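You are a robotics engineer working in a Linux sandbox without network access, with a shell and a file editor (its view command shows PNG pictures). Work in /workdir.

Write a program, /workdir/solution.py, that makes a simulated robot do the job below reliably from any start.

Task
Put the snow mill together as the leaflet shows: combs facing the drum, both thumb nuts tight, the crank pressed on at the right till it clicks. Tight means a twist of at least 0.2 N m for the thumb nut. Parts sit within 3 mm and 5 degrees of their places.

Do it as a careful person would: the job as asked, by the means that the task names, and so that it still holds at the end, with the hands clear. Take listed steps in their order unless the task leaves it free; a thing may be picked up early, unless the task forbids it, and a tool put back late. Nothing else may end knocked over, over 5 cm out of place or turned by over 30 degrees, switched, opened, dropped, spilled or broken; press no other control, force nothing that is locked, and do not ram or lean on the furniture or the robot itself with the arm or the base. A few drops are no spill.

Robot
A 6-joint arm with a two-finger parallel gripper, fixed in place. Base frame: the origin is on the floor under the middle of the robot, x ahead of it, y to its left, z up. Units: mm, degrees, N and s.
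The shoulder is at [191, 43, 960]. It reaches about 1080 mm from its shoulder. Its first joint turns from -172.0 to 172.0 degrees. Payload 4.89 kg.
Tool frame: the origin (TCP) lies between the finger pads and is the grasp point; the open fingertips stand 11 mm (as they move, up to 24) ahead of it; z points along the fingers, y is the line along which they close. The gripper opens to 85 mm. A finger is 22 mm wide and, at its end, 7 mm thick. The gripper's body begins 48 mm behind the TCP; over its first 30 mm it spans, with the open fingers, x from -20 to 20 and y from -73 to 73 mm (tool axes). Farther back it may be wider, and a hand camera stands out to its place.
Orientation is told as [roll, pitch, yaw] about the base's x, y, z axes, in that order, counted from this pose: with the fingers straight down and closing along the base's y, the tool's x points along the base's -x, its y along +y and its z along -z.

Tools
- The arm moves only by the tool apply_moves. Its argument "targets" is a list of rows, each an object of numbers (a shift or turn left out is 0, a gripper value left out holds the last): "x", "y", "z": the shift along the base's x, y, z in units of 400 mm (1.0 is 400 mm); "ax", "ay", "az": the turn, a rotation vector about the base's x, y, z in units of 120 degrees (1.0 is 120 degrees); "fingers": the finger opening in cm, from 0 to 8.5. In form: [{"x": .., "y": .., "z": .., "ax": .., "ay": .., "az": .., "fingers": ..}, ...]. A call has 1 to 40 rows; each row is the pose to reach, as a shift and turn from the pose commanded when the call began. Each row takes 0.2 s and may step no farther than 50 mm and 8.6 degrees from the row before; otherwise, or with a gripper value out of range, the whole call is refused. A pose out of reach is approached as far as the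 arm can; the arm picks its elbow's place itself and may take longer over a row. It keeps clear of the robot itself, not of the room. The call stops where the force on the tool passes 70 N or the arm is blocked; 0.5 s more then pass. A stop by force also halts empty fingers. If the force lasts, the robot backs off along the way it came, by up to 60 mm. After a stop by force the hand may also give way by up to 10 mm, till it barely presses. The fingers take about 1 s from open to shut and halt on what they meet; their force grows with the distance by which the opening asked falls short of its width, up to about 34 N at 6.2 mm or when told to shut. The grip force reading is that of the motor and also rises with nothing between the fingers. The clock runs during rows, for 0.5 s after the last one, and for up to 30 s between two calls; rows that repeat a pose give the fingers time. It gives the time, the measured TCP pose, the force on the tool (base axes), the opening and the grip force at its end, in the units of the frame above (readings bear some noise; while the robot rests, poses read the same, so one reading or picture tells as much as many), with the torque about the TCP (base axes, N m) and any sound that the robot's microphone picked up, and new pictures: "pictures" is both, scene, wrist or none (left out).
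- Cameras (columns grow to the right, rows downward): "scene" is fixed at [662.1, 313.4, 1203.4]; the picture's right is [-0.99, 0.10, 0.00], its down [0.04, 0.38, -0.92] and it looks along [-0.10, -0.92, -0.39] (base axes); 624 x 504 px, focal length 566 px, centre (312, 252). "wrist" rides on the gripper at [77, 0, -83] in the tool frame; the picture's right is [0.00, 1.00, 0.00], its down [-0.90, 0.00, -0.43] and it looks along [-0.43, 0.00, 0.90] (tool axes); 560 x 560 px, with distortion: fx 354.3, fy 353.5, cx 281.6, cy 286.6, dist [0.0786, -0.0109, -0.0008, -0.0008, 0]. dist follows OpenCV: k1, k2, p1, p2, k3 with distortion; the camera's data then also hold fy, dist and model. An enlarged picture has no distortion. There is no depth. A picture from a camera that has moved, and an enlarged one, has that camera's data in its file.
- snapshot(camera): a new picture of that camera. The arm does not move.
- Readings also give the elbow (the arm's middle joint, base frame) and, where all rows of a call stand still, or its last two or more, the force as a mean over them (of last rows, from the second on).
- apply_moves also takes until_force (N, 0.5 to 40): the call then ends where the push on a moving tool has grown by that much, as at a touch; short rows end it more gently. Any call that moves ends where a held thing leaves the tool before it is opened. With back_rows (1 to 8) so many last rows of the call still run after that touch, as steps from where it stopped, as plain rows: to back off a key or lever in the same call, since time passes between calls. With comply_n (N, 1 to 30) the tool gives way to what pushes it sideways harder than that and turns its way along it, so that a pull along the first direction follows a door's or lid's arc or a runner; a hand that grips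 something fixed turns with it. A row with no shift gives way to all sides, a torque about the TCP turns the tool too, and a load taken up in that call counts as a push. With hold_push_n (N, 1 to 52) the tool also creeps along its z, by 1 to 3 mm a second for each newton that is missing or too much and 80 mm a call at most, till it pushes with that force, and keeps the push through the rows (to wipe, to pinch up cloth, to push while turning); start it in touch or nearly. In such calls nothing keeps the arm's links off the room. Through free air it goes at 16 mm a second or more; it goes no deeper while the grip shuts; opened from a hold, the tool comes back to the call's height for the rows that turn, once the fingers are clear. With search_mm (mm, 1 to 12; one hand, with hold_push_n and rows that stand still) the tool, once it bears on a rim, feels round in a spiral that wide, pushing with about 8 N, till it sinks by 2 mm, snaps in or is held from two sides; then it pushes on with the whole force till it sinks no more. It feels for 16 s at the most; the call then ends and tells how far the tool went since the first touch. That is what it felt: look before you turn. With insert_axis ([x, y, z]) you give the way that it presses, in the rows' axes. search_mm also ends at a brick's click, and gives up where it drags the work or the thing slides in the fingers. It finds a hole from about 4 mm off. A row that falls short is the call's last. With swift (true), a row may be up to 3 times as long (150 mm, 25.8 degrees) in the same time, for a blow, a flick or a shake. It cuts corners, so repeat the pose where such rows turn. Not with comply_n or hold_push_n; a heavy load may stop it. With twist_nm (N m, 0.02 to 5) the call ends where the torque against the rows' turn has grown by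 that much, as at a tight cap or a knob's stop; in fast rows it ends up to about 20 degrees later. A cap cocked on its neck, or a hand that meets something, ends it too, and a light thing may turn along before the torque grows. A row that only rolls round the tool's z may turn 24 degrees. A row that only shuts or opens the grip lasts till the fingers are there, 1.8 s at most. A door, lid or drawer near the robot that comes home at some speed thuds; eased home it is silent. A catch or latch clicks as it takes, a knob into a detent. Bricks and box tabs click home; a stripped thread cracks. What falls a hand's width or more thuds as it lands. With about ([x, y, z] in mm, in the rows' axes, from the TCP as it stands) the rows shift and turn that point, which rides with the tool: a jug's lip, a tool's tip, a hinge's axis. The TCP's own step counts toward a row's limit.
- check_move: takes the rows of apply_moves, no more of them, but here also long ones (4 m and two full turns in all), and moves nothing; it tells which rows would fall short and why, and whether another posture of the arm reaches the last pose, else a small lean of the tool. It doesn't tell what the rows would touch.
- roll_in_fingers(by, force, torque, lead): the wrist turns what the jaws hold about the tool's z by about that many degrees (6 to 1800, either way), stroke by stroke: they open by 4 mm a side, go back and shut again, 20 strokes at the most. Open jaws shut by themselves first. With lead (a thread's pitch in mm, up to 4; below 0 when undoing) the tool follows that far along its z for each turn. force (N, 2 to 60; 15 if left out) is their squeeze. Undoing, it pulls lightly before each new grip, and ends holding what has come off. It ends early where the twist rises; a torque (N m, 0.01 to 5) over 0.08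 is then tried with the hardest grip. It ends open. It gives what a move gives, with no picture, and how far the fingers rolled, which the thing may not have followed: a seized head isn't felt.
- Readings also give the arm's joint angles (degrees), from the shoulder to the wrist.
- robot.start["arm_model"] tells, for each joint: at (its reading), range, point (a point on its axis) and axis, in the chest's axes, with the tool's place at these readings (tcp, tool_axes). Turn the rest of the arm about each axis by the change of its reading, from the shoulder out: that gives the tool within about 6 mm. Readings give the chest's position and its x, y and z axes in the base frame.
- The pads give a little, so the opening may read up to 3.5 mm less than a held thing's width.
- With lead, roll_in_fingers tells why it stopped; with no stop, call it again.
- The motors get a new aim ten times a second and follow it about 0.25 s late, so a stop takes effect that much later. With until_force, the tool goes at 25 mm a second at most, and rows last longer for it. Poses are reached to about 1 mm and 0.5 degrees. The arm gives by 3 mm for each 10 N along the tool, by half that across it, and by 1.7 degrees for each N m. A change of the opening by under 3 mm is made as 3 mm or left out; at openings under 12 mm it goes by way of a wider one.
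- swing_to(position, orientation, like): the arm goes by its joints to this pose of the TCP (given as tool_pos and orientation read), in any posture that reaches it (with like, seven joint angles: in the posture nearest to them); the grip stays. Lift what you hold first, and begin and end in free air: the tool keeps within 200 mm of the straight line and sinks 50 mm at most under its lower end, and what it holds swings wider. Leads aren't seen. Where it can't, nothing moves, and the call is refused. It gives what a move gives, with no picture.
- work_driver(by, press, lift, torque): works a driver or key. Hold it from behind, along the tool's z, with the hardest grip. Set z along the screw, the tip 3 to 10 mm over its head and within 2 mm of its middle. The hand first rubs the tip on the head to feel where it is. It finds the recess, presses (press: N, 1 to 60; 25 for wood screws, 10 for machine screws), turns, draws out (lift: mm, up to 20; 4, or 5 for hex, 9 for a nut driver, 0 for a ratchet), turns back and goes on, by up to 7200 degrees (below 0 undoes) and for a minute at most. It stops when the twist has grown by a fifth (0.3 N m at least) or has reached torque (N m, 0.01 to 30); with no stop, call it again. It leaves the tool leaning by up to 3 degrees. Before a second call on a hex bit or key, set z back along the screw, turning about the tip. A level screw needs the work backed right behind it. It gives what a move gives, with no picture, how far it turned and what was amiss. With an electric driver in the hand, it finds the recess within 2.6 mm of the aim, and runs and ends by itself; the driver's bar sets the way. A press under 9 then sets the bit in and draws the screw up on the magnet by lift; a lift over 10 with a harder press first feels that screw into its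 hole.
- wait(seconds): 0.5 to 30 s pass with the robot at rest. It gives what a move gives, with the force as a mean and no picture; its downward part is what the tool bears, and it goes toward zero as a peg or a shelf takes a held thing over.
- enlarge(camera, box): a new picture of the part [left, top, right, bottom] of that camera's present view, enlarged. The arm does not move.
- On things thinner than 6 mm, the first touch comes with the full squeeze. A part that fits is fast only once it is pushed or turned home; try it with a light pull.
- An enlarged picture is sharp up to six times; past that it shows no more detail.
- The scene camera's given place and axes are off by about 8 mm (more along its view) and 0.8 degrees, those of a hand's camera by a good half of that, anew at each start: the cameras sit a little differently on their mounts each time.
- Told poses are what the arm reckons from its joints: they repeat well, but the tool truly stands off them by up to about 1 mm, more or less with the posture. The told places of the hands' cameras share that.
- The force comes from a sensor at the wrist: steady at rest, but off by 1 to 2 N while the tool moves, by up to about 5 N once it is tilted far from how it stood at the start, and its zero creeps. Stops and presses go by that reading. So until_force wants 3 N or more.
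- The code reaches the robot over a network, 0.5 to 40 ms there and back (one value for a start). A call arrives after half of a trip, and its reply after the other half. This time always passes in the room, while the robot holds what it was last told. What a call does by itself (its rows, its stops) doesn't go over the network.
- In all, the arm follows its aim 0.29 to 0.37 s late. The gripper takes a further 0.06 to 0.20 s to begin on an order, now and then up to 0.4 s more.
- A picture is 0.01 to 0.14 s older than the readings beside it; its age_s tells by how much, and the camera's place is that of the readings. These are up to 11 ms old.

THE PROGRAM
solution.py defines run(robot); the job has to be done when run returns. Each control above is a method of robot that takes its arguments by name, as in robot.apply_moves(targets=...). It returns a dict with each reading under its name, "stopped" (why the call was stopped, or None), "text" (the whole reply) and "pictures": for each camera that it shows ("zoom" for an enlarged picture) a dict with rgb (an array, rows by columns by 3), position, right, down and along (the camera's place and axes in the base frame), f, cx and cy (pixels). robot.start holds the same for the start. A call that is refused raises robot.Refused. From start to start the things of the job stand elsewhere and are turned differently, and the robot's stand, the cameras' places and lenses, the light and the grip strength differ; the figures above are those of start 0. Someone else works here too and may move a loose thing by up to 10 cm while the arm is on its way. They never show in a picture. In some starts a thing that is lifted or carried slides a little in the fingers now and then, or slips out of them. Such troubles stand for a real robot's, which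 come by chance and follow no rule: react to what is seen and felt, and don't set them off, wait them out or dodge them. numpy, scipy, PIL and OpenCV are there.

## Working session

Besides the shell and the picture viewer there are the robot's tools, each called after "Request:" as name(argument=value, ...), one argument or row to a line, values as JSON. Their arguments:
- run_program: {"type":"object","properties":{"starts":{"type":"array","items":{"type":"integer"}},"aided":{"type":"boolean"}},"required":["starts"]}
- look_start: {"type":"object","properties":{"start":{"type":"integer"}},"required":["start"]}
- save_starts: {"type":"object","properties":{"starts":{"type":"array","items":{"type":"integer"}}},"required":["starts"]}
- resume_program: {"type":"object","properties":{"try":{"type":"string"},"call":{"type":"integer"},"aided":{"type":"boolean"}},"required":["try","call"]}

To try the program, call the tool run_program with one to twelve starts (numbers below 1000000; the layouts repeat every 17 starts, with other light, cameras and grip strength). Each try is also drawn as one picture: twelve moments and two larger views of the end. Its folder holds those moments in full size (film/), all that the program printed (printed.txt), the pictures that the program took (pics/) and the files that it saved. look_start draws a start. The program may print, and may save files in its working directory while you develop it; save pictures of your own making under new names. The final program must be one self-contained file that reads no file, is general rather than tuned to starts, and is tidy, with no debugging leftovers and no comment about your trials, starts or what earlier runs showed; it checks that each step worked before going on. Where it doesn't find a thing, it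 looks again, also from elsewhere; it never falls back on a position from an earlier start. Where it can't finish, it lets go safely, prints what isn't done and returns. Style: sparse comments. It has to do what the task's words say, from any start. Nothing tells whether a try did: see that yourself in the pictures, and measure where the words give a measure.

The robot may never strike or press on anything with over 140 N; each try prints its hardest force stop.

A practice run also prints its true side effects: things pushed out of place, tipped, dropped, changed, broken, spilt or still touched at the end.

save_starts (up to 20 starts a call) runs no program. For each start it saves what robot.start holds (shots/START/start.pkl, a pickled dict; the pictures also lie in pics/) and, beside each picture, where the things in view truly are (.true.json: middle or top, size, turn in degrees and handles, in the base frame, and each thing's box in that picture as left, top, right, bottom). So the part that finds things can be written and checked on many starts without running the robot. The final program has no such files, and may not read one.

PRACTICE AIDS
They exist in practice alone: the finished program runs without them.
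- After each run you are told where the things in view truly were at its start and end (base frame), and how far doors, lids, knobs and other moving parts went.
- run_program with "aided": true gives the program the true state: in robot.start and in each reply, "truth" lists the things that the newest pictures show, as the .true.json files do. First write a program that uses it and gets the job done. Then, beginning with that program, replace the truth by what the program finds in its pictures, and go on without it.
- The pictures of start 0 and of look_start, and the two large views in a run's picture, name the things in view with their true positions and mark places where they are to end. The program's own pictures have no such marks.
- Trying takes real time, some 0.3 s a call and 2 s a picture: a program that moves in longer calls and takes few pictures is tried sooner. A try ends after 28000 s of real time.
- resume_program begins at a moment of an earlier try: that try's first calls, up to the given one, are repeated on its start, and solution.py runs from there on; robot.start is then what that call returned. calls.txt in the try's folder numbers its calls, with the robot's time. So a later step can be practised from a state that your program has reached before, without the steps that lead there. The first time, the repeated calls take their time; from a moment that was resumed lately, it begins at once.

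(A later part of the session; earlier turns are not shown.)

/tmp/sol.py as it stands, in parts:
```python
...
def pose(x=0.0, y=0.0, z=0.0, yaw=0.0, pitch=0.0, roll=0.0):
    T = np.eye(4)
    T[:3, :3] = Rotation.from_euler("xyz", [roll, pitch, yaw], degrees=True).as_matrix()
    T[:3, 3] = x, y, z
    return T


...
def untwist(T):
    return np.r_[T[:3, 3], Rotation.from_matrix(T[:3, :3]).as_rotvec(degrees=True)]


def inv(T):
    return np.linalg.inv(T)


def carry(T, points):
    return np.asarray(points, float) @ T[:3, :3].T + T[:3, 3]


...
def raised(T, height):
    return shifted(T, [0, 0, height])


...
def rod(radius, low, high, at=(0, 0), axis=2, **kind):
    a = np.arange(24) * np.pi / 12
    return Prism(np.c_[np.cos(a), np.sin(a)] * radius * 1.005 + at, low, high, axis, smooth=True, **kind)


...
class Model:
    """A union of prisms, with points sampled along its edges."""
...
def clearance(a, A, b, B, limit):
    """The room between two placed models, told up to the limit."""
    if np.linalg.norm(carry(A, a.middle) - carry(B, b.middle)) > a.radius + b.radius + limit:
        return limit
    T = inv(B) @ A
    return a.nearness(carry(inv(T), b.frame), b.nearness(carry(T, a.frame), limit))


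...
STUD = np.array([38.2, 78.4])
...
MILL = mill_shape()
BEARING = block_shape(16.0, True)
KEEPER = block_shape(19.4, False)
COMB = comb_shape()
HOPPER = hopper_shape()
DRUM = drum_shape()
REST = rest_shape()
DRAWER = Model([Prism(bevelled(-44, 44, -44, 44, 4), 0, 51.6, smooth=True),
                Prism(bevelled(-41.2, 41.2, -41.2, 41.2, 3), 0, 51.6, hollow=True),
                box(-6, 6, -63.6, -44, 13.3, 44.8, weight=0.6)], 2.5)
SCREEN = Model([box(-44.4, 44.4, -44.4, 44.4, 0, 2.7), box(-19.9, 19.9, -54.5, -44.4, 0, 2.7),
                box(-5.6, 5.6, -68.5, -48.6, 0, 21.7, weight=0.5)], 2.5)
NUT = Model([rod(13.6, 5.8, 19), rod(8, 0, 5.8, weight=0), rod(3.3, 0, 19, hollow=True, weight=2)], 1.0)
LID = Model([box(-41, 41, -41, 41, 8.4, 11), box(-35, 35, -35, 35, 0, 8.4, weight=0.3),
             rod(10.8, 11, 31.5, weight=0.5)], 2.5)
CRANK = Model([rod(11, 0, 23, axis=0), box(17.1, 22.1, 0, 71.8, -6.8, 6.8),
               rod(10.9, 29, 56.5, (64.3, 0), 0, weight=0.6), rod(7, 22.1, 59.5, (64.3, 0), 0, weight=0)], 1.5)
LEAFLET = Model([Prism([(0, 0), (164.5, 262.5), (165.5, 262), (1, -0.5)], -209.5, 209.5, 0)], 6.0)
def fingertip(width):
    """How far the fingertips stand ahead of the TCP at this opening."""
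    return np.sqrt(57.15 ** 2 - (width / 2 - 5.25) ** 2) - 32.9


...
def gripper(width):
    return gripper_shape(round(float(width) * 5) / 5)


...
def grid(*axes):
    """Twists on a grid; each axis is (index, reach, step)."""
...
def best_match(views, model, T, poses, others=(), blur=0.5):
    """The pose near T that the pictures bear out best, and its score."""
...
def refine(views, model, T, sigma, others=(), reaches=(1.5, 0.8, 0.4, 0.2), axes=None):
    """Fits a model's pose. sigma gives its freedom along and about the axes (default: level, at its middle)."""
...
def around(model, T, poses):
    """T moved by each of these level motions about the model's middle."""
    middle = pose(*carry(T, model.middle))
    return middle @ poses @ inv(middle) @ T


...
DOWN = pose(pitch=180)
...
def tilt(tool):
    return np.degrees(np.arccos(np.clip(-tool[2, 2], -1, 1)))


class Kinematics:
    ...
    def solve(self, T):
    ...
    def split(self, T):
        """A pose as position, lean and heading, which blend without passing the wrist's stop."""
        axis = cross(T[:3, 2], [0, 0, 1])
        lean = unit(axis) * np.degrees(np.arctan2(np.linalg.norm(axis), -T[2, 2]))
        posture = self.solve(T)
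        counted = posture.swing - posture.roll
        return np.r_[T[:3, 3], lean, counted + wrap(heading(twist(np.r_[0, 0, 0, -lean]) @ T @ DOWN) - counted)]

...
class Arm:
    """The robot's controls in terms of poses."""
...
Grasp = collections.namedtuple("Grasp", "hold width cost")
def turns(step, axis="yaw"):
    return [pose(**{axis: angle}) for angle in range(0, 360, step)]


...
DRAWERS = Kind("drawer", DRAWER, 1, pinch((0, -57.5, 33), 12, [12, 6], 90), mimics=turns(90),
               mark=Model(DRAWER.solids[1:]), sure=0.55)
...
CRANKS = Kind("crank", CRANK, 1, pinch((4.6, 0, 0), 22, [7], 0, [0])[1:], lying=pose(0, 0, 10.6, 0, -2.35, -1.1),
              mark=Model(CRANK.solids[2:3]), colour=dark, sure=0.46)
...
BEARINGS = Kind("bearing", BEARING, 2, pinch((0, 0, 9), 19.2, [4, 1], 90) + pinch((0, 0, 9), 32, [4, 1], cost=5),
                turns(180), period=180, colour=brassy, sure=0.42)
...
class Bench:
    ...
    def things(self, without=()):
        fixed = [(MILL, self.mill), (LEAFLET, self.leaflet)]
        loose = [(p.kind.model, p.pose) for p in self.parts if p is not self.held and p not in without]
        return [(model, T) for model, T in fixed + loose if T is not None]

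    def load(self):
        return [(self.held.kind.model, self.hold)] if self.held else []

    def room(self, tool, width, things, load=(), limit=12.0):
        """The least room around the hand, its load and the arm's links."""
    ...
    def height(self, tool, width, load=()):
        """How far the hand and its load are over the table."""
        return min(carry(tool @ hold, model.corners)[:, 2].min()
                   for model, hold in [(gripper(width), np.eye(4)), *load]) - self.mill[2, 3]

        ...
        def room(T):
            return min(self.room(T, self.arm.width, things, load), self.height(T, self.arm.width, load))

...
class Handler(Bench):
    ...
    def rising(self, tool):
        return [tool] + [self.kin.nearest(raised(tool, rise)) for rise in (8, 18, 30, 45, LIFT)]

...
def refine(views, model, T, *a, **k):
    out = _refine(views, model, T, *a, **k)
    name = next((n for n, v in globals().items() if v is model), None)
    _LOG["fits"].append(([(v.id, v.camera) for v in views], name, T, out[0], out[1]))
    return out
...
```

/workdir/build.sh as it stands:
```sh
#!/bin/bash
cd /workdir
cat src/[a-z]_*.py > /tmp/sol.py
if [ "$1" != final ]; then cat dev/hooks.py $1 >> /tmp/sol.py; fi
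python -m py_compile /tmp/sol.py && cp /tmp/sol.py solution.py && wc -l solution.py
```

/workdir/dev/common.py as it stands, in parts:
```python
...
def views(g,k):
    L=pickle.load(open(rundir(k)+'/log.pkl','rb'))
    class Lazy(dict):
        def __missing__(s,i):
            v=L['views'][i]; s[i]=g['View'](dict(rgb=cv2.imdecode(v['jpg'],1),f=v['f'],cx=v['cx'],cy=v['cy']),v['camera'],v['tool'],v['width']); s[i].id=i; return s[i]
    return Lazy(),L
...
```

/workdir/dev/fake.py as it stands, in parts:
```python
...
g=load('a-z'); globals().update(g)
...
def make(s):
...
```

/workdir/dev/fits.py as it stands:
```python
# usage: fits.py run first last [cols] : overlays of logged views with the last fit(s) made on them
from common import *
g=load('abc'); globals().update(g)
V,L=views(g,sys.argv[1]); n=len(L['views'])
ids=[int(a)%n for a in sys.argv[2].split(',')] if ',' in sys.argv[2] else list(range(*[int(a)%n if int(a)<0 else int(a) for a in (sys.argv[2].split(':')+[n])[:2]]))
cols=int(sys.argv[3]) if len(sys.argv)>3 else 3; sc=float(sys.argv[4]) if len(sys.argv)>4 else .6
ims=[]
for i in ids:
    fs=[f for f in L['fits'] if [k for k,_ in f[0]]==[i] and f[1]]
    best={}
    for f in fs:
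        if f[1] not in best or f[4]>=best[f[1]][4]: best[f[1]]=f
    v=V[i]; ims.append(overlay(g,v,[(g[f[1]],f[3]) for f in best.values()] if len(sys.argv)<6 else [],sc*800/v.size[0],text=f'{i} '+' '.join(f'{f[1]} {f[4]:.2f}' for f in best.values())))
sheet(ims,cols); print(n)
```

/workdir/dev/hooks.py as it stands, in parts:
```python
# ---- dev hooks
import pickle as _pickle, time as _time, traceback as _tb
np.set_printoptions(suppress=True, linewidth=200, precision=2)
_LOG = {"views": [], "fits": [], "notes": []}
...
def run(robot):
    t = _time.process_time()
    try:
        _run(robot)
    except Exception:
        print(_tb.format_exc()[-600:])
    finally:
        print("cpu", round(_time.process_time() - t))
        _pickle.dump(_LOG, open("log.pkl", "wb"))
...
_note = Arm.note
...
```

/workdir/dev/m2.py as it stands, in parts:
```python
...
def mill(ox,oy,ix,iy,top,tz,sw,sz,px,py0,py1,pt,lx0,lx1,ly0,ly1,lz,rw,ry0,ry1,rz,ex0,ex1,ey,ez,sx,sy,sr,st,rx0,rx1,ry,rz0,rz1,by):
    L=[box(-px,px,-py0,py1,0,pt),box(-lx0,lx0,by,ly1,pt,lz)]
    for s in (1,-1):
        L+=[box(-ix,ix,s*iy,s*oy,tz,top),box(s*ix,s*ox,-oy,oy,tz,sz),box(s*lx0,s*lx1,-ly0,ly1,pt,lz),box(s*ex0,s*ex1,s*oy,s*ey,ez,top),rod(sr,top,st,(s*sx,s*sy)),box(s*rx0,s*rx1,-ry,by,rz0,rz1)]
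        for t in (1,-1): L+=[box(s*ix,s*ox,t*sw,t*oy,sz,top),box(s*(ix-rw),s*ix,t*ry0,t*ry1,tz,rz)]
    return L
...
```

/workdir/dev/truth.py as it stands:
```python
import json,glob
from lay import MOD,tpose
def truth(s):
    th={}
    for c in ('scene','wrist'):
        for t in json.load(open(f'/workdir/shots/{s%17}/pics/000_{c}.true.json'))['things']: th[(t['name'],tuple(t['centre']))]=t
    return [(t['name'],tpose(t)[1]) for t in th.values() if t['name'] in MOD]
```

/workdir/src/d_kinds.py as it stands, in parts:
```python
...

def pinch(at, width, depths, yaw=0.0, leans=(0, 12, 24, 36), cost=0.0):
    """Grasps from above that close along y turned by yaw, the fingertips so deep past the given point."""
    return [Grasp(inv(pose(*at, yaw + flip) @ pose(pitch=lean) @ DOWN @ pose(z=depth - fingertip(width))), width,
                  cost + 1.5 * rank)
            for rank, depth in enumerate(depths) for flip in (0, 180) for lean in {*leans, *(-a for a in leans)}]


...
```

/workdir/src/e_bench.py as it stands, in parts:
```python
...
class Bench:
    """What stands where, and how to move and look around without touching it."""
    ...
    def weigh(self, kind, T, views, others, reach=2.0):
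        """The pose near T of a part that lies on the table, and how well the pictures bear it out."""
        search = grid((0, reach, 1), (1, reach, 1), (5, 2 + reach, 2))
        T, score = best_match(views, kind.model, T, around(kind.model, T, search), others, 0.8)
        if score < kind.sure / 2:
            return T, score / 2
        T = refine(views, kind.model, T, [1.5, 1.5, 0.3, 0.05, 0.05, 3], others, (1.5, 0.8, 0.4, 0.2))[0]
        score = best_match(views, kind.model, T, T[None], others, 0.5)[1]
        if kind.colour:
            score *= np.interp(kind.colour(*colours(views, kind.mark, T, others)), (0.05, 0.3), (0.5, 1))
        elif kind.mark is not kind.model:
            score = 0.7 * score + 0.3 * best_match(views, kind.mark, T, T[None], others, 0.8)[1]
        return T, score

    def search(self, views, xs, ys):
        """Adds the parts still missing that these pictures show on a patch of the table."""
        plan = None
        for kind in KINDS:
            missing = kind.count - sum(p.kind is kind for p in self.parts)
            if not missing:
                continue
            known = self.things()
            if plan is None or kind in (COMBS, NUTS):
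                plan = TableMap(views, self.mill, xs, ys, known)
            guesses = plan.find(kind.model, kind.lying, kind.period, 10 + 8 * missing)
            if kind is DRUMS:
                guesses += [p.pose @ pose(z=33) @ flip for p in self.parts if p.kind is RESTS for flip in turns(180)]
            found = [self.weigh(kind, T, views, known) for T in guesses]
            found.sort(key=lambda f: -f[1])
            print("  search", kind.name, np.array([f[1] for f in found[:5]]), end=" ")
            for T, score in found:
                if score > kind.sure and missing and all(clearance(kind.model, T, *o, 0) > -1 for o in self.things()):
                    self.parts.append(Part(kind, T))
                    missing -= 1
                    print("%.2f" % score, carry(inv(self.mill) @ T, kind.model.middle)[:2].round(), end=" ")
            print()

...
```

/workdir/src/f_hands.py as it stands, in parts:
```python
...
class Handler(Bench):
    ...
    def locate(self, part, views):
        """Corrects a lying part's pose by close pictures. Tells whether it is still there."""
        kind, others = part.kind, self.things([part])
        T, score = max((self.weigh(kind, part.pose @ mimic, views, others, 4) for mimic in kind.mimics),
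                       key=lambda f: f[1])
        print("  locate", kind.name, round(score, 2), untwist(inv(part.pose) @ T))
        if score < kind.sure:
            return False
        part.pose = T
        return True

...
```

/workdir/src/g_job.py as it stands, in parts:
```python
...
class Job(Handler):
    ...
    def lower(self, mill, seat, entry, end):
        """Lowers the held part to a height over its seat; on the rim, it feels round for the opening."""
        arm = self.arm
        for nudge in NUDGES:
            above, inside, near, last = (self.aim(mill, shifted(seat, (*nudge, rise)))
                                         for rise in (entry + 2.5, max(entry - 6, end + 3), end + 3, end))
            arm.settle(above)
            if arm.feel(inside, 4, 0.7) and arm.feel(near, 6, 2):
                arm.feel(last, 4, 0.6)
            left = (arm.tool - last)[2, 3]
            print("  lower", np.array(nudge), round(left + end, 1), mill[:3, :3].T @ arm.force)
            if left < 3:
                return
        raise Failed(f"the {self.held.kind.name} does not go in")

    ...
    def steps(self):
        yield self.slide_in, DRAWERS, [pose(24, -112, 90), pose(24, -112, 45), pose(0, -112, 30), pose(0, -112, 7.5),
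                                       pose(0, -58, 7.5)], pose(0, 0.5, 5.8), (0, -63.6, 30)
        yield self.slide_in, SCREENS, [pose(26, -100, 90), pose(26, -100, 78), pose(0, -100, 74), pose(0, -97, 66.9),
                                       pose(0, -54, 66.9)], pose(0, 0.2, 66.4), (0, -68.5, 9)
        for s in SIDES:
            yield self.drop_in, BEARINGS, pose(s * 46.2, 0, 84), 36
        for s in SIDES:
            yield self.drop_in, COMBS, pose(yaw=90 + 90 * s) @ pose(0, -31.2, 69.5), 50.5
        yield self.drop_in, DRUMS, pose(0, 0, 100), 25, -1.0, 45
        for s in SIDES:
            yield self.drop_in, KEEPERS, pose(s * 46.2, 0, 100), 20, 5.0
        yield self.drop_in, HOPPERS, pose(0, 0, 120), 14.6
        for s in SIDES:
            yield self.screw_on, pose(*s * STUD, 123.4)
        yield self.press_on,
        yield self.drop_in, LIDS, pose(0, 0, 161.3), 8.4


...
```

```bash
cd /workdir && cat >> dev/hooks.py <<'E'
def _nnote(self, reply):
    skip = ("text", "time_s", "tool_pos", "orientation", "force", "moment", "width", "grip_force", "joint angles", "elbow", "pictures", "mean force", "chest position", "chest axes", "arm_model", "truth", "joints allow a turn about the tool's z of")
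    extra = {k: v for k, v in reply.items() if k not in skip and v and not k.startswith("stopped in") and "changed by as much as was asked" not in str(v)}
    if extra: print("   ~", reply["time_s"], str(extra)[:400])
    return _note(self, reply)
Arm.note = _nnote
E
sed -i 's/print(_tb.format_exc()\[-600:\])/e = _sys.exc_info(); print("FAILED", repr(e[1]), [(f.name, f.lineno) for f in _tb.extract_tb(e[2])][1:])/; s/^import pickle as _pickle/import sys as _sys, pickle as _pickle/' dev/hooks.py
cd dev && python fits.py 015_start0 -4 4 .45 && cp ../v/t.png ../v/a.png && python fits.py 015_start1 -1 1 .45 && python -c "
import cv2,numpy as np
a=cv2.imread('../v/a.png');b=cv2.imread('../v/t.png');cv2.imwrite('../v/t.png',np.hstack([a,b]))"
```

```text
25
20
```

View /workdir/v/t.png

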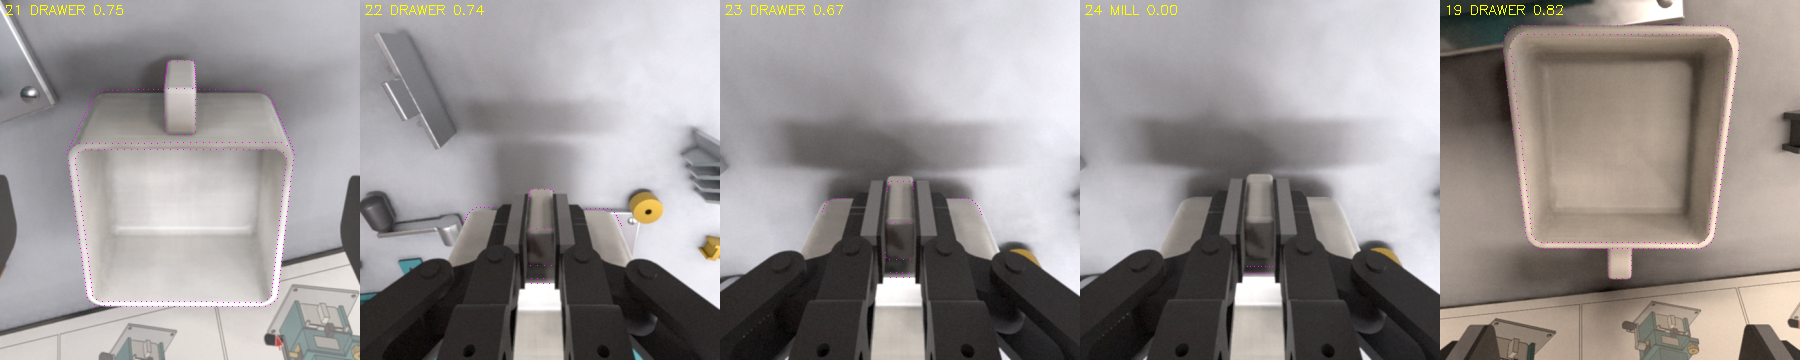

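```bash
cd /workdir/dev && python - <<'E'
from fake import *
import io,contextlib
cal=pickle.load(open('cal.pkl','rb'))
for k in cal:
    M,mt=cal[k]; V,L=views(g,k); s=int(k.split('start')[1]); vs=[V[i] for i in range(11,17)]
    for v in vs: v.camera=v.tool@mt
    T=[T for n,T in truth(s) if n=='snow drawer'][0]; T=raised(T,M[2,3]-740); o=[(MILL,M)]
    T=refine(vs,DRAWER,best_match(vs,DRAWER,T,around(DRAWER,T,grid((0,3,1),(1,3,1),(5,4,2))),o,.8)[0],[1.5,1.5,.3,.05,.05,3],o)[0]
    print(k,[(round(best_match(vs,DRAWER,T@m,(T@m)[None],o)[1],2),round(best_match(vs,DRAWERS.mark,T@m,(T@m)[None],o+[(Model(DRAWER.solids[:1]),T)],.8)[1],2)) for m in turns(90)])
V,L=views(g,'015_start1'); vs=[V[19]]
for f in L['fits']:
    if f[0] and f[0][0][0]==19: T=f[3]; print(round(best_match(vs,DRAWER,T,T[None])[1],2),round(best_match(vs,DRAWERS.mark,T,T[None],[(Model(DRAWER.solids[:1]),T)],.8)[1],2))
j=make(2); p=[p for p in j.parts if p.kind is CRANKS][0]; gr=CRANKS.grasps[0]; tool=p.pose@inv(gr.hold)
print(j.kin.solve(tool)[1:3],j.height(tool,22),[round(j.room(U,38,j.things([p])),1) for U in j.rising(tool)],[round(clearance(gripper(38),U,CRANK,p.pose,5),1) for U in j.rising(tool)])
for s in range(17):
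    j=make(s); p=[p for p in j.parts if p.kind is CRANKS][0]
    print(s,round(j.kin.solve(p.pose@inv(gr.hold)).roll),round(j.kin.solve(j.mill@pose(70,0,100)@inv(gr.hold)).roll),end='; ')
E
```

```text
008_start4 [(0.84, 0.66), (0.74, -0.25), (0.81, -0.02), (0.81, -0.35)]
008_start1 [(0.88, 0.54), (0.74, -0.15), (0.85, -0.28), (0.82, -0.23)]
009_start0 [(0.78, 0.57), (0.73, -0.24), (0.75, -0.07), (0.73, -0.25)]
009_start2 [(0.82, 0.6), (0.79, -0.16), (0.73, -0.12), (0.73, -0.07)]
009_start3 [(0.81, 0.56), (0.76, -0.05), (0.77, -0.23), (0.73, -0.21)]
009_start6 [(0.89, 0.69), (0.84, -0.16), (0.74, -0.3), (0.81, -0.24)]
009_start7 [(0.86, 0.48), (0.84, -0.15), (0.8, -0.28), (0.76, -0.18)]
009_start12 [(0.88, 0.7), (0.83, -0.29), (0.83, -0.12), (0.83, -0.07)]
009_start13 [(0.9, 0.74), (0.88, -0.11), (0.87, -0.03), (0.76, -0.33)]
009_start15 [(0.91, 0.64), (0.85, -0.02), (0.87, -0.04), (0.75, -0.33)]
0.78 0.61
0.71 -0.05
0.76 0.08
0.71 -0.0
(np.float64(-29.93141871168845), array([220.33, 421.62, 471.74])) 3.1096705667026754 [np.float64(-5.9), np.float64(-5.8), np.float64(-4.6), np.float64(-1.4), np.float64(2.5), np.float64(8.6)] [np.float64(1.5), np.float64(1.2), 5, 5, 5, 5]
0 -32 -108; 1 -42 -127; 2 -30 -112; 3 -32 -112; 4 -34 -113; 5 -41 -116; 6 -23 -103; 7 -26 -114; 8 -34 -115; 9 -50 -130; 10 -17 -112; 11 -29 -111; 12 -25 -102; 13 -42 -106; 14 -25 -112; 15 52 -35; 16 -54 -117; 
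```

```bash
cd /workdir/dev && python - <<'E'
from fake import *
def who(j,T,w,things):
    out=[(next(n for n,v in g.items() if v is m),round(clearance(gripper(w),T,m,O,9),1)) for m,O in things]
    return [o for o in out if o[1]<4]
for s in (4,5):
    j=make(s); seat=pose(*STUD,123.4); things=[(MILL,j.mill),(LEAFLET,j.leaflet),(HOPPER,j.mill@pose(z=120))]
    for lean in (0,4,6,9):
      for yaw in (90,-90):
        gr=Grasp(inv(pose(0,0,15,yaw)@pose(pitch=lean*(1 if yaw<0 else -1))@DOWN@pose(z=4-fingertip(27.2))),27.2,0)
        T=j.mill@seat@inv(gr.hold)
        print(s,lean,yaw,round(j.kin.solve(T).roll),[round(j.kin.solve(raised(T,r)).spare[0]) for r in (0,20,72)],[round(j.room(U,32,things),1) for U in j.rising(T)],who(j,T,32,things))
j=make(10); p=[p for p in j.parts if p.kind is DRAWERS][0]; print(untwist(inv(j.mill)@p.pose))
for gr in DRAWERS.grasps[:14]:
    tool=p.pose@inv(gr.hold); th=j.things([p])
    if tilt(tool)<13: print(round(tilt(tool)),j.kin.solve(tool).roll,j.kin.solve(tool).spare,np.array([j.room(U,28,th) for U in j.rising(tool)]),who(j,tool,28,th))
j=make(16)
for p in j.parts:
    if p.kind is BEARINGS: print(untwist(inv(j.mill)@p.pose))
E
```

```text
4 0 90 -19 [-24, -29, -42] [np.float64(11.4), np.float64(0.6), np.float64(-1.7), np.float64(-3.3), np.float64(10.1), 12.0] []
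4 0 -90 161 [-24, -29, -42] [np.float64(11.4), np.float64(0.6), np.float64(-1.7), np.float64(-3.3), np.float64(10.1), 12.0] []
4 4 90 -20 [-5, -10, -23] [np.float64(10.6), np.float64(8.5), 12.0, 12.0, np.float64(12.0), 12.0] []
4 4 -90 160 [-5, -10, -23] [np.float64(10.6), np.float64(8.5), 12.0, 12.0, np.float64(12.0), 12.0] []
4 6 90 -20 [4, 0, -14] [np.float64(10.2), 12.0, 12.0, 12.0, 12.0, 12.0] []
4 6 -90 160 [4, 0, -14] [np.float64(10.2), 12.0, 12.0, 12.0, 12.0, 12.0] []
4 9 90 -20 [18, 14, 1] [np.float64(9.9), 12.0, 12.0, 12.0, 12.0, 12.0] []
4 9 -90 160 [18, 14, 1] [np.float64(9.9), 12.0, 12.0, 12.0, 12.0, 12.0] []
5 0 90 -21 [125, 119, 102] [np.float64(11.4), 12.0, 12.0, 12.0, 12.0, 12.0] []
5 0 -90 159 [125, 119, 102] [np.float64(11.4), 12.0, 12.0, 12.0, 12.0, 12.0] []
5 4 90 -22 [144, 138, 122] [np.float64(10.6), 12.0, 12.0, 12.0, 12.0, 12.0] []
5 4 -90 158 [144, 138, 122] [np.float64(10.6), 12.0, 12.0, 12.0, 12.0, 12.0] []
5 6 90 -22 [153, 148, 131] [np.float64(10.2), 12.0, 12.0, 12.0, 12.0, 12.0] []
5 6 -90 158 [153, 148, 131] [np.float64(10.2), 12.0, 12.0, 12.0, 12.0, 12.0] []
5 9 90 -22 [167, 162, 146] [np.float64(9.9), 12.0, 12.0, 12.0, 12.0, 12.0] []
5 9 -90 158 [167, 162, 146] [np.float64(9.9), 12.0, 12.0, 12.0, 12.0, 12.0] []
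[-279.43  100.32    0.      0.      0.    164.22]
0 -162.37413814130366 [ -24.92  666.89 1196.15] [12. 12. 12. 12. 12. 12.] []
12 -161.72385371051118 [  22.54  619.43 1139.25] [12. 12. 12. 12. 12. 12.] []
12 -163.6472670393217 [ -76.33  718.3  1256.49] [12. 12. 12. 12. 12. 12.] []
0 17.62586185869635 [ -24.92  666.89 1196.15] [12. 12. 12. 12. 12. 12.] []
12 16.352732960678306 [ -76.33  718.3  1256.49] [12. 12. 12. 12. 12. 12.] []
12 18.276146289488846 [  22.54  619.43 1139.25] [12. 12. 12. 12. 12. 12.] []
[  47.03  109.79    0.     -0.     -0.   -104.29]
[-129.02  -27.92    0.      0.      0.     -1.29]
```

```bash
cd /workdir && python - <<'E'
p='src/d_kinds.py'; s=open(p).read()
a=s.index('def pinch'); 
s=s[:a]+'''def pinch(at, width, depths, yaw=0.0, leans=(0, 12, 24, 36), cost=0.0, flipped=0.0):
    """Grasps from above that close along y turned by yaw, the fingertips so deep past the given point."""
    return [Grasp(inv(pose(*at, yaw + flip) @ pose(pitch=lean) @ DOWN @ pose(z=depth - fingertip(width))), width,
                  cost + extra + 1.5 * rank)
            for rank, depth in enumerate(depths) for flip, extra in ((0, 0), (180, flipped))
            for lean in sorted({*leans, *(-a for a in leans)})]


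class Kind:
    """A sort of part. Twins are the turns that leave it the same, mimics those that nearly do.
    Its mark is the piece that tells it from look-alikes, by its outline or its colour."""

    def __init__(self, name, model, count, grasps=(), twins=(np.eye(4),), mimics=(), period=360,
                 lying=np.eye(4), mark=None, colour=None, sure=0.4):
        self.name, self.model, self.count, self.grasps = name, model, count, grasps
        self.twins, self.mimics, self.period, self.lying = twins, mimics, period, lying
        self.mark, self.colour, self.sure = mark or model, colour, sure


class Part:
    def __init__(self, kind, T):
        self.kind, self.pose, self.seated = kind, T, False


HOPPERS = Kind("hopper", HOPPER, 1, pinch((0, 0, 40), 78, [8], 90) + pinch((0, 0, 40), 78, [8], cost=1),
               turns(180), period=180, sure=0.5)
LIDS = Kind("lid", LID, 1, [g for yaw in range(0, 90, 15) for g in pinch((0, 0, 22), 21.6, [6], yaw)],
            turns(90), period=90, mark=Model(LID.solids[2:]), colour=dark, sure=0.62)
DRAWERS = Kind("drawer", DRAWER, 1,
               pinch((0, -57.5, 33), 12, [12, 6], -90, flipped=7) + pinch((0, -63, 36), 12, [6], -90, cost=3, flipped=7)
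               + [g for yaw in (90, 180, 270)
                  for g in pinch(carry(pose(yaw=yaw), (0, -42.6, 45)), 2.8, [9], yaw, (0, 15, 30), 12)],
               mimics=turns(90)[1:], mark=Model(DRAWER.solids[1:]), sure=0.55)
SCREENS = Kind("screen", SCREEN, 1, pinch((0, -58.5, 13), 11.2, [8, 5], -90, flipped=7), mimics=turns(90)[1:],
               mark=Model(SCREEN.solids[2:]), colour=dark, sure=0.55)
RESTS = Kind("drum rest", REST, 1, twins=turns(180), period=180, sure=0.42)
DRUMS = Kind("drum", DRUM, 1, pinch((0, 0, 0), 71, [-5.7], 90, [0]), turns(12, "roll"), turns(180)[1:],
             lying=pose(z=17), mark=Model([rod(5, 59, 77, axis=0)]), colour=brassy, sure=0.3)
CRANKS = Kind("crank", CRANK, 1,
              pinch((4.6, 0, 0), 22, [7], 180, [0], flipped=20) + pinch((2.5, 0, 0), 22, [5], 180, [10], 2, 20)
              + pinch((19.6, 32, 0), 5, [5], 90, (0, 12), 12),
              lying=pose(0, 0, 10.6, 0, -2.35, -1.1), mark=Model(CRANK.solids[2:3]), colour=dark, sure=0.44)
COMBS = Kind("comb", COMB, 2, pinch((0, 0, 55), 4, [4, 1], 0, (0, 10, 20)), mimics=turns(180)[1:], sure=0.4)
NUTS = Kind("thumb nut", NUT, 2, pinch((0, 0, 15), 27.2, [4], 0, (0, 4, 8, 16, 30)), turns(15), period=8,
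            colour=brassy, sure=0.58)
BEARINGS = Kind("bearing", BEARING, 2, pinch((0, 0, 9), 19.2, [4, 1], 90) + pinch((0, 0, 9), 32, [4, 1], cost=5),
                turns(180), period=180, colour=brassy, sure=0.42)
KEEPERS = Kind("keeper", KEEPER, 2, pinch((0, 0, 15), 19.2, [2, 0], 90) + pinch((0, 0, 15), 32, [4], cost=5),
               turns(180), period=180, colour=dark, sure=0.38)
KINDS = HOPPERS, LIDS, DRAWERS, SCREENS, RESTS, DRUMS, CRANKS, COMBS, NUTS, BEARINGS, KEEPERS
'''
open(p,'w').write(s)
p='src/e_bench.py'; s=open(p).read()
s=s.replace('''            score = 0.7 * score + 0.3 * best_match(views, kind.mark, T, T[None], others, 0.8)[1]
''','''            shown = best_match(views, kind.mark, T, T[None], [*others, (kind.model, T)], 0.8)[1]
            score *= np.interp(shown, (0.1, 0.3), (0.5, 1))
''')
s=s.replace('''            found.sort(key=lambda f: -f[1])
''','''            found.sort(key=lambda f: -f[1])
            found += [self.weigh(kind, T @ mimic, views, known, 4) for T, _ in found[:3] for mimic in kind.mimics]
            found.sort(key=lambda f: -f[1])
''')
open(p,'w').write(s)
p='src/f_hands.py'; s=open(p).read()
s=s.replace('''        T, score = max((self.weigh(kind, part.pose @ mimic, views, others, 4) for mimic in kind.mimics),
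                       key=lambda f: f[1])
''','''        T, score = self.weigh(kind, part.pose, views, others, 4)
''')
open(p,'w').write(s)
E
cd dev; python - <<'E'
from common import *
g=load('abcde'); globals().update(g)
for k in (CRANKS,DRAWERS,SCREENS):
    gr=min(k.grasps,key=lambda x:x.cost+tilt(inv(x.hold))); print(k.name,inv(gr.hold)[:3,0])
V,L=views(g,'015_start1'); vs=[V[19]]
for f in L['fits']:
    if f[0] and f[0][0][0]==19: print(Bench.weigh(None,DRAWERS,f[3],vs,[],4)[1])
E
cd ..; cat >> dev/hooks.py <<'E'
_survey = Bench.survey
def _nsurvey(self):
    _survey(self)
    _LOG["bench"] = dict(mill=self.mill, leaflet=self.leaflet, mount=self.arm.mount, parts=[(p.kind.name, p.pose) for p in self.parts])
Bench.survey = _nsurvey
import builtins as _b
def print(*a, **k):
    if a and a[0] == "  search": _LOG["quiet"] = True
    if not _LOG.get("quiet"): _b.print(*a, **k)
    else:
        _b.print(*a, **k, file=open("search.txt", "a"))
        if not a: _LOG["quiet"] = False
E
./build.sh
```

```text
crank [ 1. -0. -0.]
drawer [-0.  1. -0.]
screen [-0.  1. -0.]
0.38742572409226667
0.35262926569483266
0.37838904714663774
0.35405288288456893
1478 solution.py
```

Request:
run_program(
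  starts=[0,1],
)

```text
start 0: the program ran to its end; ended at 132 s after 113 calls; force stops 0; side effects: none; picture: runs/016_start0/film.png
truly, at the start (base frame, mm): snow screen middle [646.0, -267.0, 751.0], turned -97.0 degrees; snow drawer middle [756.0, -569.0, 766.0], turned -155.0 degrees; brass bearing middle [670.0, -425.0, 748.0], turned -57.0 degrees; bearing keeper middle [739.0, -391.0, 750.0], turned 155.0 degrees; steel comb middle [457.0, -439.0, 770.0], turned 162.0 degrees; brass bearing middle [676.0, -683.0, 748.0], turned 47.0 degrees; bearing keeper middle [837.0, -455.0, 750.0], turned 129.0 degrees; steel comb middle [359.0, -514.0, 770.0], turned 154.0 degrees; toothed drum middle [255.0, -593.0, 773.0], turned 123.0 degrees; mill hopper middle [502.0, -763.0, 765.0], turned -126.0 degrees; hopper lid middle [327.0, -705.0, 756.0], turned -121.0 degrees; thumb nut middle [569.0, -450.0, 749.0], turned -160.0 degrees; thumb nut middle [446.0, -519.0, 749.0], turned 1.0 degrees; mill crank middle [422.0, -620.0, 751.0], turned -125.0 degrees; drum rest middle [262.0, -587.0, 757.0], turned -147.0 degrees
truly, at the end (base frame, mm): snow screen middle [646.0, -267.0, 751.0], turned -97.0 degrees; snow drawer middle [756.0, -569.0, 766.0], turned -155.0 degrees; brass bearing middle [670.0, -425.0, 748.0], turned -57.0 degrees; bearing keeper middle [739.0, -391.0, 750.0], turned 155.0 degrees; steel comb middle [457.0, -439.0, 770.0], turned 162.0 degrees; brass bearing middle [676.0, -683.0, 748.0], turned 47.0 degrees; bearing keeper middle [837.0, -455.0, 750.0], turned 129.0 degrees; steel comb middle [359.0, -514.0, 770.0], turned 154.0 degrees; toothed drum middle [255.0, -593.0, 773.0], turned 123.0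 degrees; mill hopper middle [502.0, -763.0, 765.0], turned -126.0 degrees; hopper lid middle [327.0, -705.0, 756.0], turned -121.0 degrees; thumb nut middle [569.0, -450.0, 749.0], turned -160.0 degrees; thumb nut middle [446.0, -519.0, 749.0], turned 1.0 degrees; mill crank middle [422.0, -620.0, 751.0], turned -125.0 degrees; drum rest middle [262.0, -587.0, 757.0], turned -147.0 degrees
CAL [ 589.63 -576.13  738.23    0.01    0.17 -134.99] [ 1.27  3.86  4.14  0.12 -0.18 -0.13] 0.7878022054821855
FAILED IndexError('list index out of range') [('run', 1412), ('slide_in', 1321), ('fetch', 1251)]
cpu 44

start 1: the program ran to its end; ended at 135 s after 116 calls; force stops 0; side effects: none; picture: runs/016_start1/film.png
truly, at the start (base frame, mm): snow screen middle [353.0, -430.0, 751.0], turned 109.0 degrees; snow drawer middle [492.0, -709.0, 766.0], turned 38.0 degrees; brass bearing middle [490.0, -468.0, 748.0], turned 45.0 degrees; bearing keeper middle [564.0, -632.0, 750.0], turned -43.0 degrees; steel comb middle [239.0, -531.0, 770.0], turned -124.0 degrees; brass bearing middle [256.0, -703.0, 748.0], turned -77.0 degrees; bearing keeper middle [588.0, -495.0, 750.0], turned 91.0 degrees; steel comb middle [154.0, -601.0, 770.0], turned -131.0 degrees; toothed drum middle [27.0, -672.0, 773.0], turned 128.0 degrees; mill hopper middle [269.0, -848.0, 765.0], turned -50.0 degrees; hopper lid middle [84.0, -767.0, 756.0], turned 151.0 degrees; thumb nut middle [453.0, -577.0, 749.0], turned -179.0 degrees; thumb nut middle [419.0, -517.0, 749.0], turned 113.0 degrees; mill crank middle [165.0, -684.0, 751.0], turned -137.0 degrees; drum rest middle [33.0, -666.0, 757.0], turned -142.0 degrees
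truly, at the end (base frame, mm): snow screen middle [353.0, -430.0, 751.0], turned 109.0 degrees; snow drawer middle [492.0, -709.0, 766.0], turned 38.0 degrees; brass bearing middle [490.0, -468.0, 748.0], turned 45.0 degrees; bearing keeper middle [564.0, -632.0, 750.0], turned -43.0 degrees; steel comb middle [239.0, -531.0, 770.0], turned -124.0 degrees; brass bearing middle [256.0, -703.0, 748.0], turned -77.0 degrees; bearing keeper middle [588.0, -495.0, 750.0], turned 91.0 degrees; steel comb middle [154.0, -601.0, 770.0], turned -131.0 degrees; toothed drum middle [27.0, -672.0, 773.0], turned 128.0 degrees; mill hopper middle [269.0, -848.0, 765.0], turned -50.0 degrees; hopper lid middle [84.0, -767.0, 756.0], turned 151.0 degrees; thumb nut middle [453.0, -577.0, 749.0], turned -179.0 degrees; thumb nut middle [419.0, -517.0, 749.0], turned 113.0 degrees; mill crank middle [165.0, -684.0, 751.0], turned -137.0 degrees; drum rest middle [33.0, -666.0, 757.0], turned -142.0 degrees
CAL [ 378.12 -647.17  739.11    0.03    0.04 -135.02] [-0.08  0.52 -0.97  0.03 -0.06  0.04] 0.7844986609863887
FAILED IndexError('list index out of range') [('run', 1412), ('slide_in', 1321), ('fetch', 1251)]
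cpu 43
```

```bash
cd /workdir && python - <<'E'
p='src/e_bench.py'; s=open(p).read()
s=s.replace("[*others, (kind.model, T)], 0.8)","[*others, (kind.body, T)], 0.8)").replace("elif kind.mark is not kind.model:","elif kind.body:")
open(p,'w').write(s)
p='src/d_kinds.py'; s=open(p).read()
s=s.replace("mark=None, colour=None, sure=0.4):","mark=None, body=None, colour=None, sure=0.4):").replace("self.mark, self.colour, self.sure = mark or model, colour, sure","self.mark, self.body, self.colour, self.sure = mark or model, body, colour, sure")
s=s.replace("mark=Model(DRAWER.solids[1:]), sure","mark=Model(DRAWER.solids[1:]), body=Model(DRAWER.solids[:1]), sure")
s=s.replace("by its outline or its colour.","by its colour or by its outline beside the body.")
open(p,'w').write(s)
E
cd dev; python - <<'E'
from common import *
g=load('abcde'); globals().update(g)
V,L=views(g,'015_start1'); vs=[V[19]]
for f in L['fits']:
    if f[0] and f[0][0][0]==19: print(Bench.weigh(None,DRAWERS,f[3],vs,[],4)[1])
E
cd ..; ./build.sh
```

```text
0.7748514481845333
0.35262926569483266
0.37838904714663774
0.35405288288456893
1478 solution.py
```

Request:
run_program(
  starts=[0,1],
)

```text
start 0: the program ran to its end; ended at 385 s after 241 calls; force stops 0; side effects: none; picture: runs/017_start0/film.png
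truly, at the start (base frame, mm): snow screen middle [646.0, -267.0, 751.0], turned -97.0 degrees; snow drawer middle [756.0, -569.0, 766.0], turned -155.0 degrees; brass bearing middle [670.0, -425.0, 748.0], turned -57.0 degrees; bearing keeper middle [739.0, -391.0, 750.0], turned 155.0 degrees; steel comb middle [457.0, -439.0, 770.0], turned 162.0 degrees; brass bearing middle [676.0, -683.0, 748.0], turned 47.0 degrees; bearing keeper middle [837.0, -455.0, 750.0], turned 129.0 degrees; steel comb middle [359.0, -514.0, 770.0], turned 154.0 degrees; toothed drum middle [255.0, -593.0, 773.0], turned 123.0 degrees; mill hopper middle [502.0, -763.0, 765.0], turned -126.0 degrees; hopper lid middle [327.0, -705.0, 756.0], turned -121.0 degrees; thumb nut middle [569.0, -450.0, 749.0], turned -160.0 degrees; thumb nut middle [446.0, -519.0, 749.0], turned 1.0 degrees; mill crank middle [422.0, -620.0, 751.0], turned -125.0 degrees; drum rest middle [262.0, -587.0, 757.0], turned -147.0 degrees
truly, at the end (base frame, mm): snow screen middle [582.0, -567.0, 817.0], turned -135.0 degrees; snow drawer middle [583.0, -570.0, 772.0], turned -135.0 degrees; brass bearing middle [558.0, -609.0, 832.0], turned -135.0 degrees; bearing keeper middle [739.0, -391.0, 750.0], turned 155.0 degrees; steel comb middle [576.0, -392.0, 770.0], turned 165.0 degrees; brass bearing middle [723.0, -631.0, 748.0], turned 44.0 degrees; bearing keeper middle [837.0, -455.0, 750.0], turned 129.0 degrees; steel comb middle [359.0, -514.0, 770.0], turned 154.0 degrees; toothed drum middle [255.0, -593.0, 773.0], turned 123.0 degrees; mill hopper middle [502.0, -763.0, 765.0], turned -126.0 degrees; hopper lid middle [327.0, -705.0, 756.0], turned -121.0 degrees; thumb nut middle [364.0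, -576.0, 749.0], turned -15.0 degrees; mill crank middle [422.0, -620.0, 751.0], turned -125.0 degrees; leaflet middle [805.0, -782.0, 873.0], turned -136.0 degrees; drum rest middle [262.0, -587.0, 757.0], turned -147.0 degrees
CAL [ 589.4  -575.97  738.13    0.01    0.23 -135.01] [ 1.3   3.89  4.26  0.13 -0.19 -0.13] 0.7916288716928628
park comb [-126.5  -143.75    0.      0.      0.    -60.  ] 0.18934304590795212
  locate comb 0.64 [-0.14 -0.1  -0.13 -0.01  0.    0.17]
  grip comb 4.1 4 [0.  0.3 0.5]
  regard [0.67 0.61] [-0.52 -0.05 -0.17 -0.23  0.22 -0.07] [-0.43 -0.34 -1.29]
park thumb nut [ 160. -160.    0.    0.    0.    0.] 0.06126551033813958
  locate thumb nut 0.81 [-0.02  0.05 -0.12 -0.   -0.    1.67]
  grip thumb nut 26.0 27.2 [0.  0.2 0.5]
  regard [0.7  0.63] [-0.69 -0.08  0.3  -0.09  0.04 -0.  ] [ 0.37 -0.16 -0.15]
fetch drawer 2.4 0 28
  locate drawer 0.82 [-0.24  0.07 -0.09 -0.    0.    0.06]
  grip drawer 12.1 12 [ 0.3 -0.5  0.2]
  regard [0.99 0.88] [ 0.04 -0.01  0.07  0.13  0.06 -0.06] [ 0.01 -0.07 -0.36]
  regard [1.  0.9] [ 0.03 -0.03  0.07  0.23 -0.01  0.01] [ 0.01  0.14 -0.26]
  mill [-0. -0.  0. -0. -0.  0.] 0.0
  slid [-0.1 -0.1 -0.2]
  push 35 -2.0192180511025724 [-1.4  1.  -0.3]
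  confirm drawer [-0.43 -0.83  0.27 -0.23  0.05  1.37] 0.67 0.63
fetch screen 2.2 0 27.2
  locate screen 0.82 [-0.33  0.16 -0.54 -0.    0.   -0.01]
  grip screen 12.1 11.2 [ 0.1 -0.2  0.5]
  regard [0.81 0.73] [-0.29  0.08 -0.33 -0.14 -0.35  0.  ] [ 0.45  0.12 -1.25]
  regard [0.65 0.59] [ 0.1  -0.1   0.05 -0.14  0.01 -0.03] [-0.12 -0.14 -0.76]
  mill [-0.31  0.11  0.05 -0.   -0.   -0.02] 0.74
  slid [ 0.   0.  -1.4]
  push 15 -0.5014665661257176 [-0.8  0.2 -0.1]
  confirm screen [-0.  0.  0. -0. -0.  0.] 0.0 0.0
fetch bearing 0.3 0 35.2
  locate bearing 0.6 [-0.3   0.26  0.07 -0.   -0.    0.22]
  grip bearing 19.2 19.2 [ 0.3 -0.2  0.5]
  regard [0.65 0.58] [-0.28 -0.05  0.03  0.22  0.35 -0.15] [ 0.1  -0.17 -0.08]
  mill [-0.    0.28  0.19 -0.01 -0.01  0.02] 0.69
  lower [0 0] 0.7 [-0.    0.41  3.5 ]
  confirm bearing [ 0.08  0.2   1.05  0.04 -0.08  0.46] 0.93 0.49
park bearing [-140.   80.    0.    0.    0.    0.] 15.754589328903684
  locate bearing 0.56 [-0.05 -0.27  0.47 -0.    0.    0.54]
  grip bearing 0.0 32 [0.9 0.  0.1]
   ! the fingers missed the bearing
FAILED Failed('the fingers missed the bearing') [('run', 1412), ('drop_in', 1350), ('fetch', 1251), ('park', 1233), ('pick', 1162)]
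cpu 30

start 1: the program ran to its end; ended at 584 s after 388 calls; force stops 0; side effects: sm comb1 is still touched; picture: runs/017_start1/film.png
truly, at the start (base frame, mm): snow screen middle [353.0, -430.0, 751.0], turned 109.0 degrees; snow drawer middle [492.0, -709.0, 766.0], turned 38.0 degrees; brass bearing middle [490.0, -468.0, 748.0], turned 45.0 degrees; bearing keeper middle [564.0, -632.0, 750.0], turned -43.0 degrees; steel comb middle [239.0, -531.0, 770.0], turned -124.0 degrees; brass bearing middle [256.0, -703.0, 748.0], turned -77.0 degrees; bearing keeper middle [588.0, -495.0, 750.0], turned 91.0 degrees; steel comb middle [154.0, -601.0, 770.0], turned -131.0 degrees; toothed drum middle [27.0, -672.0, 773.0], turned 128.0 degrees; mill hopper middle [269.0, -848.0, 765.0], turned -50.0 degrees; hopper lid middle [84.0, -767.0, 756.0], turned 151.0 degrees; thumb nut middle [453.0, -577.0, 749.0], turned -179.0 degrees; thumb nut middle [419.0, -517.0, 749.0], turned 113.0 degrees; mill crank middle [165.0, -684.0, 751.0], turned -137.0 degrees; drum rest middle [33.0, -666.0, 757.0], turned -142.0 degrees
truly, at the end (base frame, mm): snow screen middle [370.0, -637.0, 817.0], turned -135.0 degrees; snow drawer middle [371.0, -640.0, 772.0], turned -135.0 degrees; brass bearing middle [346.0, -679.0, 832.0], turned 45.0 degrees; bearing keeper middle [564.0, -632.0, 750.0], turned -43.0 degrees; steel comb middle [194.0, -774.0, 770.0], turned -135.0 degrees; brass bearing middle [411.0, -614.0, 832.0], turned -135.0 degrees; bearing keeper middle [588.0, -495.0, 750.0], turned 91.0 degrees; steel comb middle [394.0, -663.0, 887.0], turned 45.0 degrees; toothed drum middle [27.0, -672.0, 773.0], turned 128.0 degrees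; mill hopper middle [269.0, -848.0, 765.0], turned -50.0 degrees; hopper lid middle [84.0, -767.0, 756.0], turned 151.0 degrees; thumb nut middle [453.0, -577.0, 749.0], turned -179.0 degrees; thumb nut middle [419.0, -517.0, 749.0], turned 113.0 degrees; mill crank middle [165.0, -684.0, 751.0], turned -137.0 degrees; leaflet middle [593.0, -862.0, 873.0], turned -135.0 degrees; drum rest middle [33.0, -666.0, 757.0], turned -142.0 degrees
7.2
  locate screen 0.84 [ 0.19 -0.49 -0.28 -0.    0.    0.14]
  grip screen 12.0 11.2 [-0.1  0.   0. ]
  regard [0.78 0.69] [-0.19  0.1  -0.19  0.13 -0.16 -0.13] [-0.06  0.2  -0.79]
  regard [0.66 0.59] [-0.1   0.03  0.15  0.05  0.23 -0.06] [-0.37  0.3  -1.3 ]
  mill [-0.28 -0.05 -0.02  0.    0.01 -0.01] 0.8
  slid [ 0.1  0.2 -2. ]
  push 15 -0.8280515803665582 [-0.6  0.4 -0.6]
  confirm screen [-0.  0.  0.  0.  0.  0.] 0.0 0.0
fetch bearing 0.1 0 35.2
  locate bearing 0.48 [0.2  0.05 0.06 0.   0.   0.17]
  grip bearing 19.1 19.2 [-0.4  0.   0.5]
  regard [0.61 0.53] [ 0.04 -0.01 -0.09  0.08  0.26 -0.04] [-0.1   0.1  -0.38]
  mill [-0.5  -0.02  0.46 -0.02  0.02  0.03] 0.73
  lower [0 0] 33.3 [-0.56  0.   -1.1 ]
  lower [0.6 0. ] 36.5 [0.28 0.14 0.1 ]
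  lower [-0.6  0. ] 36.6 [0.07 0.92 0.4 ]
  lower [0.  0.6] 34.2 [ 0.28  0.57 -1.  ]
  lower [-0.  -0.6] 0.5 [-0.   -0.14  2.5 ]
  confirm bearing [-0.39 -0.47  0.97 -0.05 -0.09  0.15] 0.95 0.49
fetch bearing 0.5 0 35.2
  locate bearing 0.57 [-0.41  0.44  0.06 -0.   -0.    0.18]
  grip bearing 19.1 19.2 [-0.1  0.1 -0.1]
  regard [0.59 0.53] [ 0.05 -0.02 -0.14  0.19  0.33  0.05] [-0.24 -0.04 -0.11]
  mill [ 0.31  0.15  0.21 -0.02 -0.03  0.03] 0.79
  lower [0 0] 36.6 [0.   0.42 0.1 ]
  lower [0.6 0. ] 36.9 [ 0.14 -0.    0.3 ]
  lower [-0.6  0. ] 0.6 [0.85 0.28 0.6 ]
  confirm bearing [-0.1  -0.12  1.22 -0.15 -0.09  0.19] 0.93 0.44
fetch comb 0.7 0 20
  locate comb 0.62 [-0.32 -0.03 -0.07 -0.02 -0.    0.06]
  grip comb 3.9 4 [-0.4  0.1  0.2]
  regard [0.64 0.56] [-0.01 -0.07  0.06 -0.07 -0.26  0.01] [-0.56 -0.39 -1.53]
  mill [ 0.03 -0.34 -0.16 -0.02  0.03 -0.01] 0.77
  lower [0 0] 9.0 [0.78 0.07 0.2 ]
  lower [0.6 0. ] 8.9 [-0.71  0.85  0.3 ]
  lower [-0.6  0. ] 48.2 [ 0.64 -0.21 -1.9 ]
  lower [0.  0.6] 8.7 [-0.    0.42 -0.1 ]
  lower [-0.  -0.6] 9.0 [-0.14  0.57  0.5 ]
  lower [0.42 0.42] 9.0 [0.42 0.14 0.5 ]
  lower [-0.42 -0.42] 47.9 [0.14 0.42 0.4 ]
  lower [-0.42  0.42] 9.1 [ 0.42  0.28 -0.2 ]
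  lower [ 0.42 -0.42] 47.7 [0.28 0.14 0.1 ]
  lower [1.2 0. ] 8.8 [-0.71 -0.   -0.2 ]
  lower [-1.2  0. ] 50.9 [0.28 0.14 0.2 ]
  lower [0.  1.2] 51.1 [1.27 0.   0.1 ]
  lower [-0.  -1.2] 48.2 [-0.14  0.14  1.1 ]
  lower [0.85 0.85] 8.8 [-0.07 -0.49 -0.2 ]
  lower [-0.85 -0.85] 47.9 [0.28 0.14 0.1 ]
  lower [-0.85  0.85] 51.1 [ 0.78 -0.35  0.1 ]
  lower [ 0.85 -0.85] 47.8 [0.07 0.92 0.5 ]
   ! the comb does not go in
FAILED Failed('the comb does not go in') [('run', 1412), ('drop_in', 1351), ('lower', 1347)]
cpu 28
```

```bash
cd /workdir && python - <<'E'
p='src/g_job.py'; s=open(p).read()
s=s.replace("pose(0, -31.2, 69.5), 50.5","pose(0, -31.2, 78.4), 42").replace("pose(s * 46.2, 0, 84), 36","pose(s * 46.2, 0, 84.7), 36")
s=s.replace('''            print("  lower", np.array(nudge), round(left + end, 1), mill[:3, :3].T @ arm.force)''','''            print("  lower", np.array(nudge), untwist(inv(seat) @ inv(mill) @ arm.tool @ self.hold))''')
open(p,'w').write(s)
E
./build.sh; cd dev; python - <<'E'
from common import *
g=load('abc'); V,L=views(g,'017_start1')
for f in L['fits']:
    if len(f[0])==1 and f[0][0][0]>25: print(f[0][0][0],f[1],end='; ')
E
python fits.py 017_start1 30,31,32,34,35,36 3 .7
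```

```text
1478 solution.py
26 SCREEN; 26 SCREEN; 27 MILL; 28 SCREEN; 29 BEARING; 30 BEARING; 30 BEARING; 31 MILL; 32 BEARING; 33 BEARING; 34 BEARING; 34 BEARING; 35 MILL; 36 BEARING; 37 COMB; 38 COMB; 38 COMB; 39 MILL; 40
```

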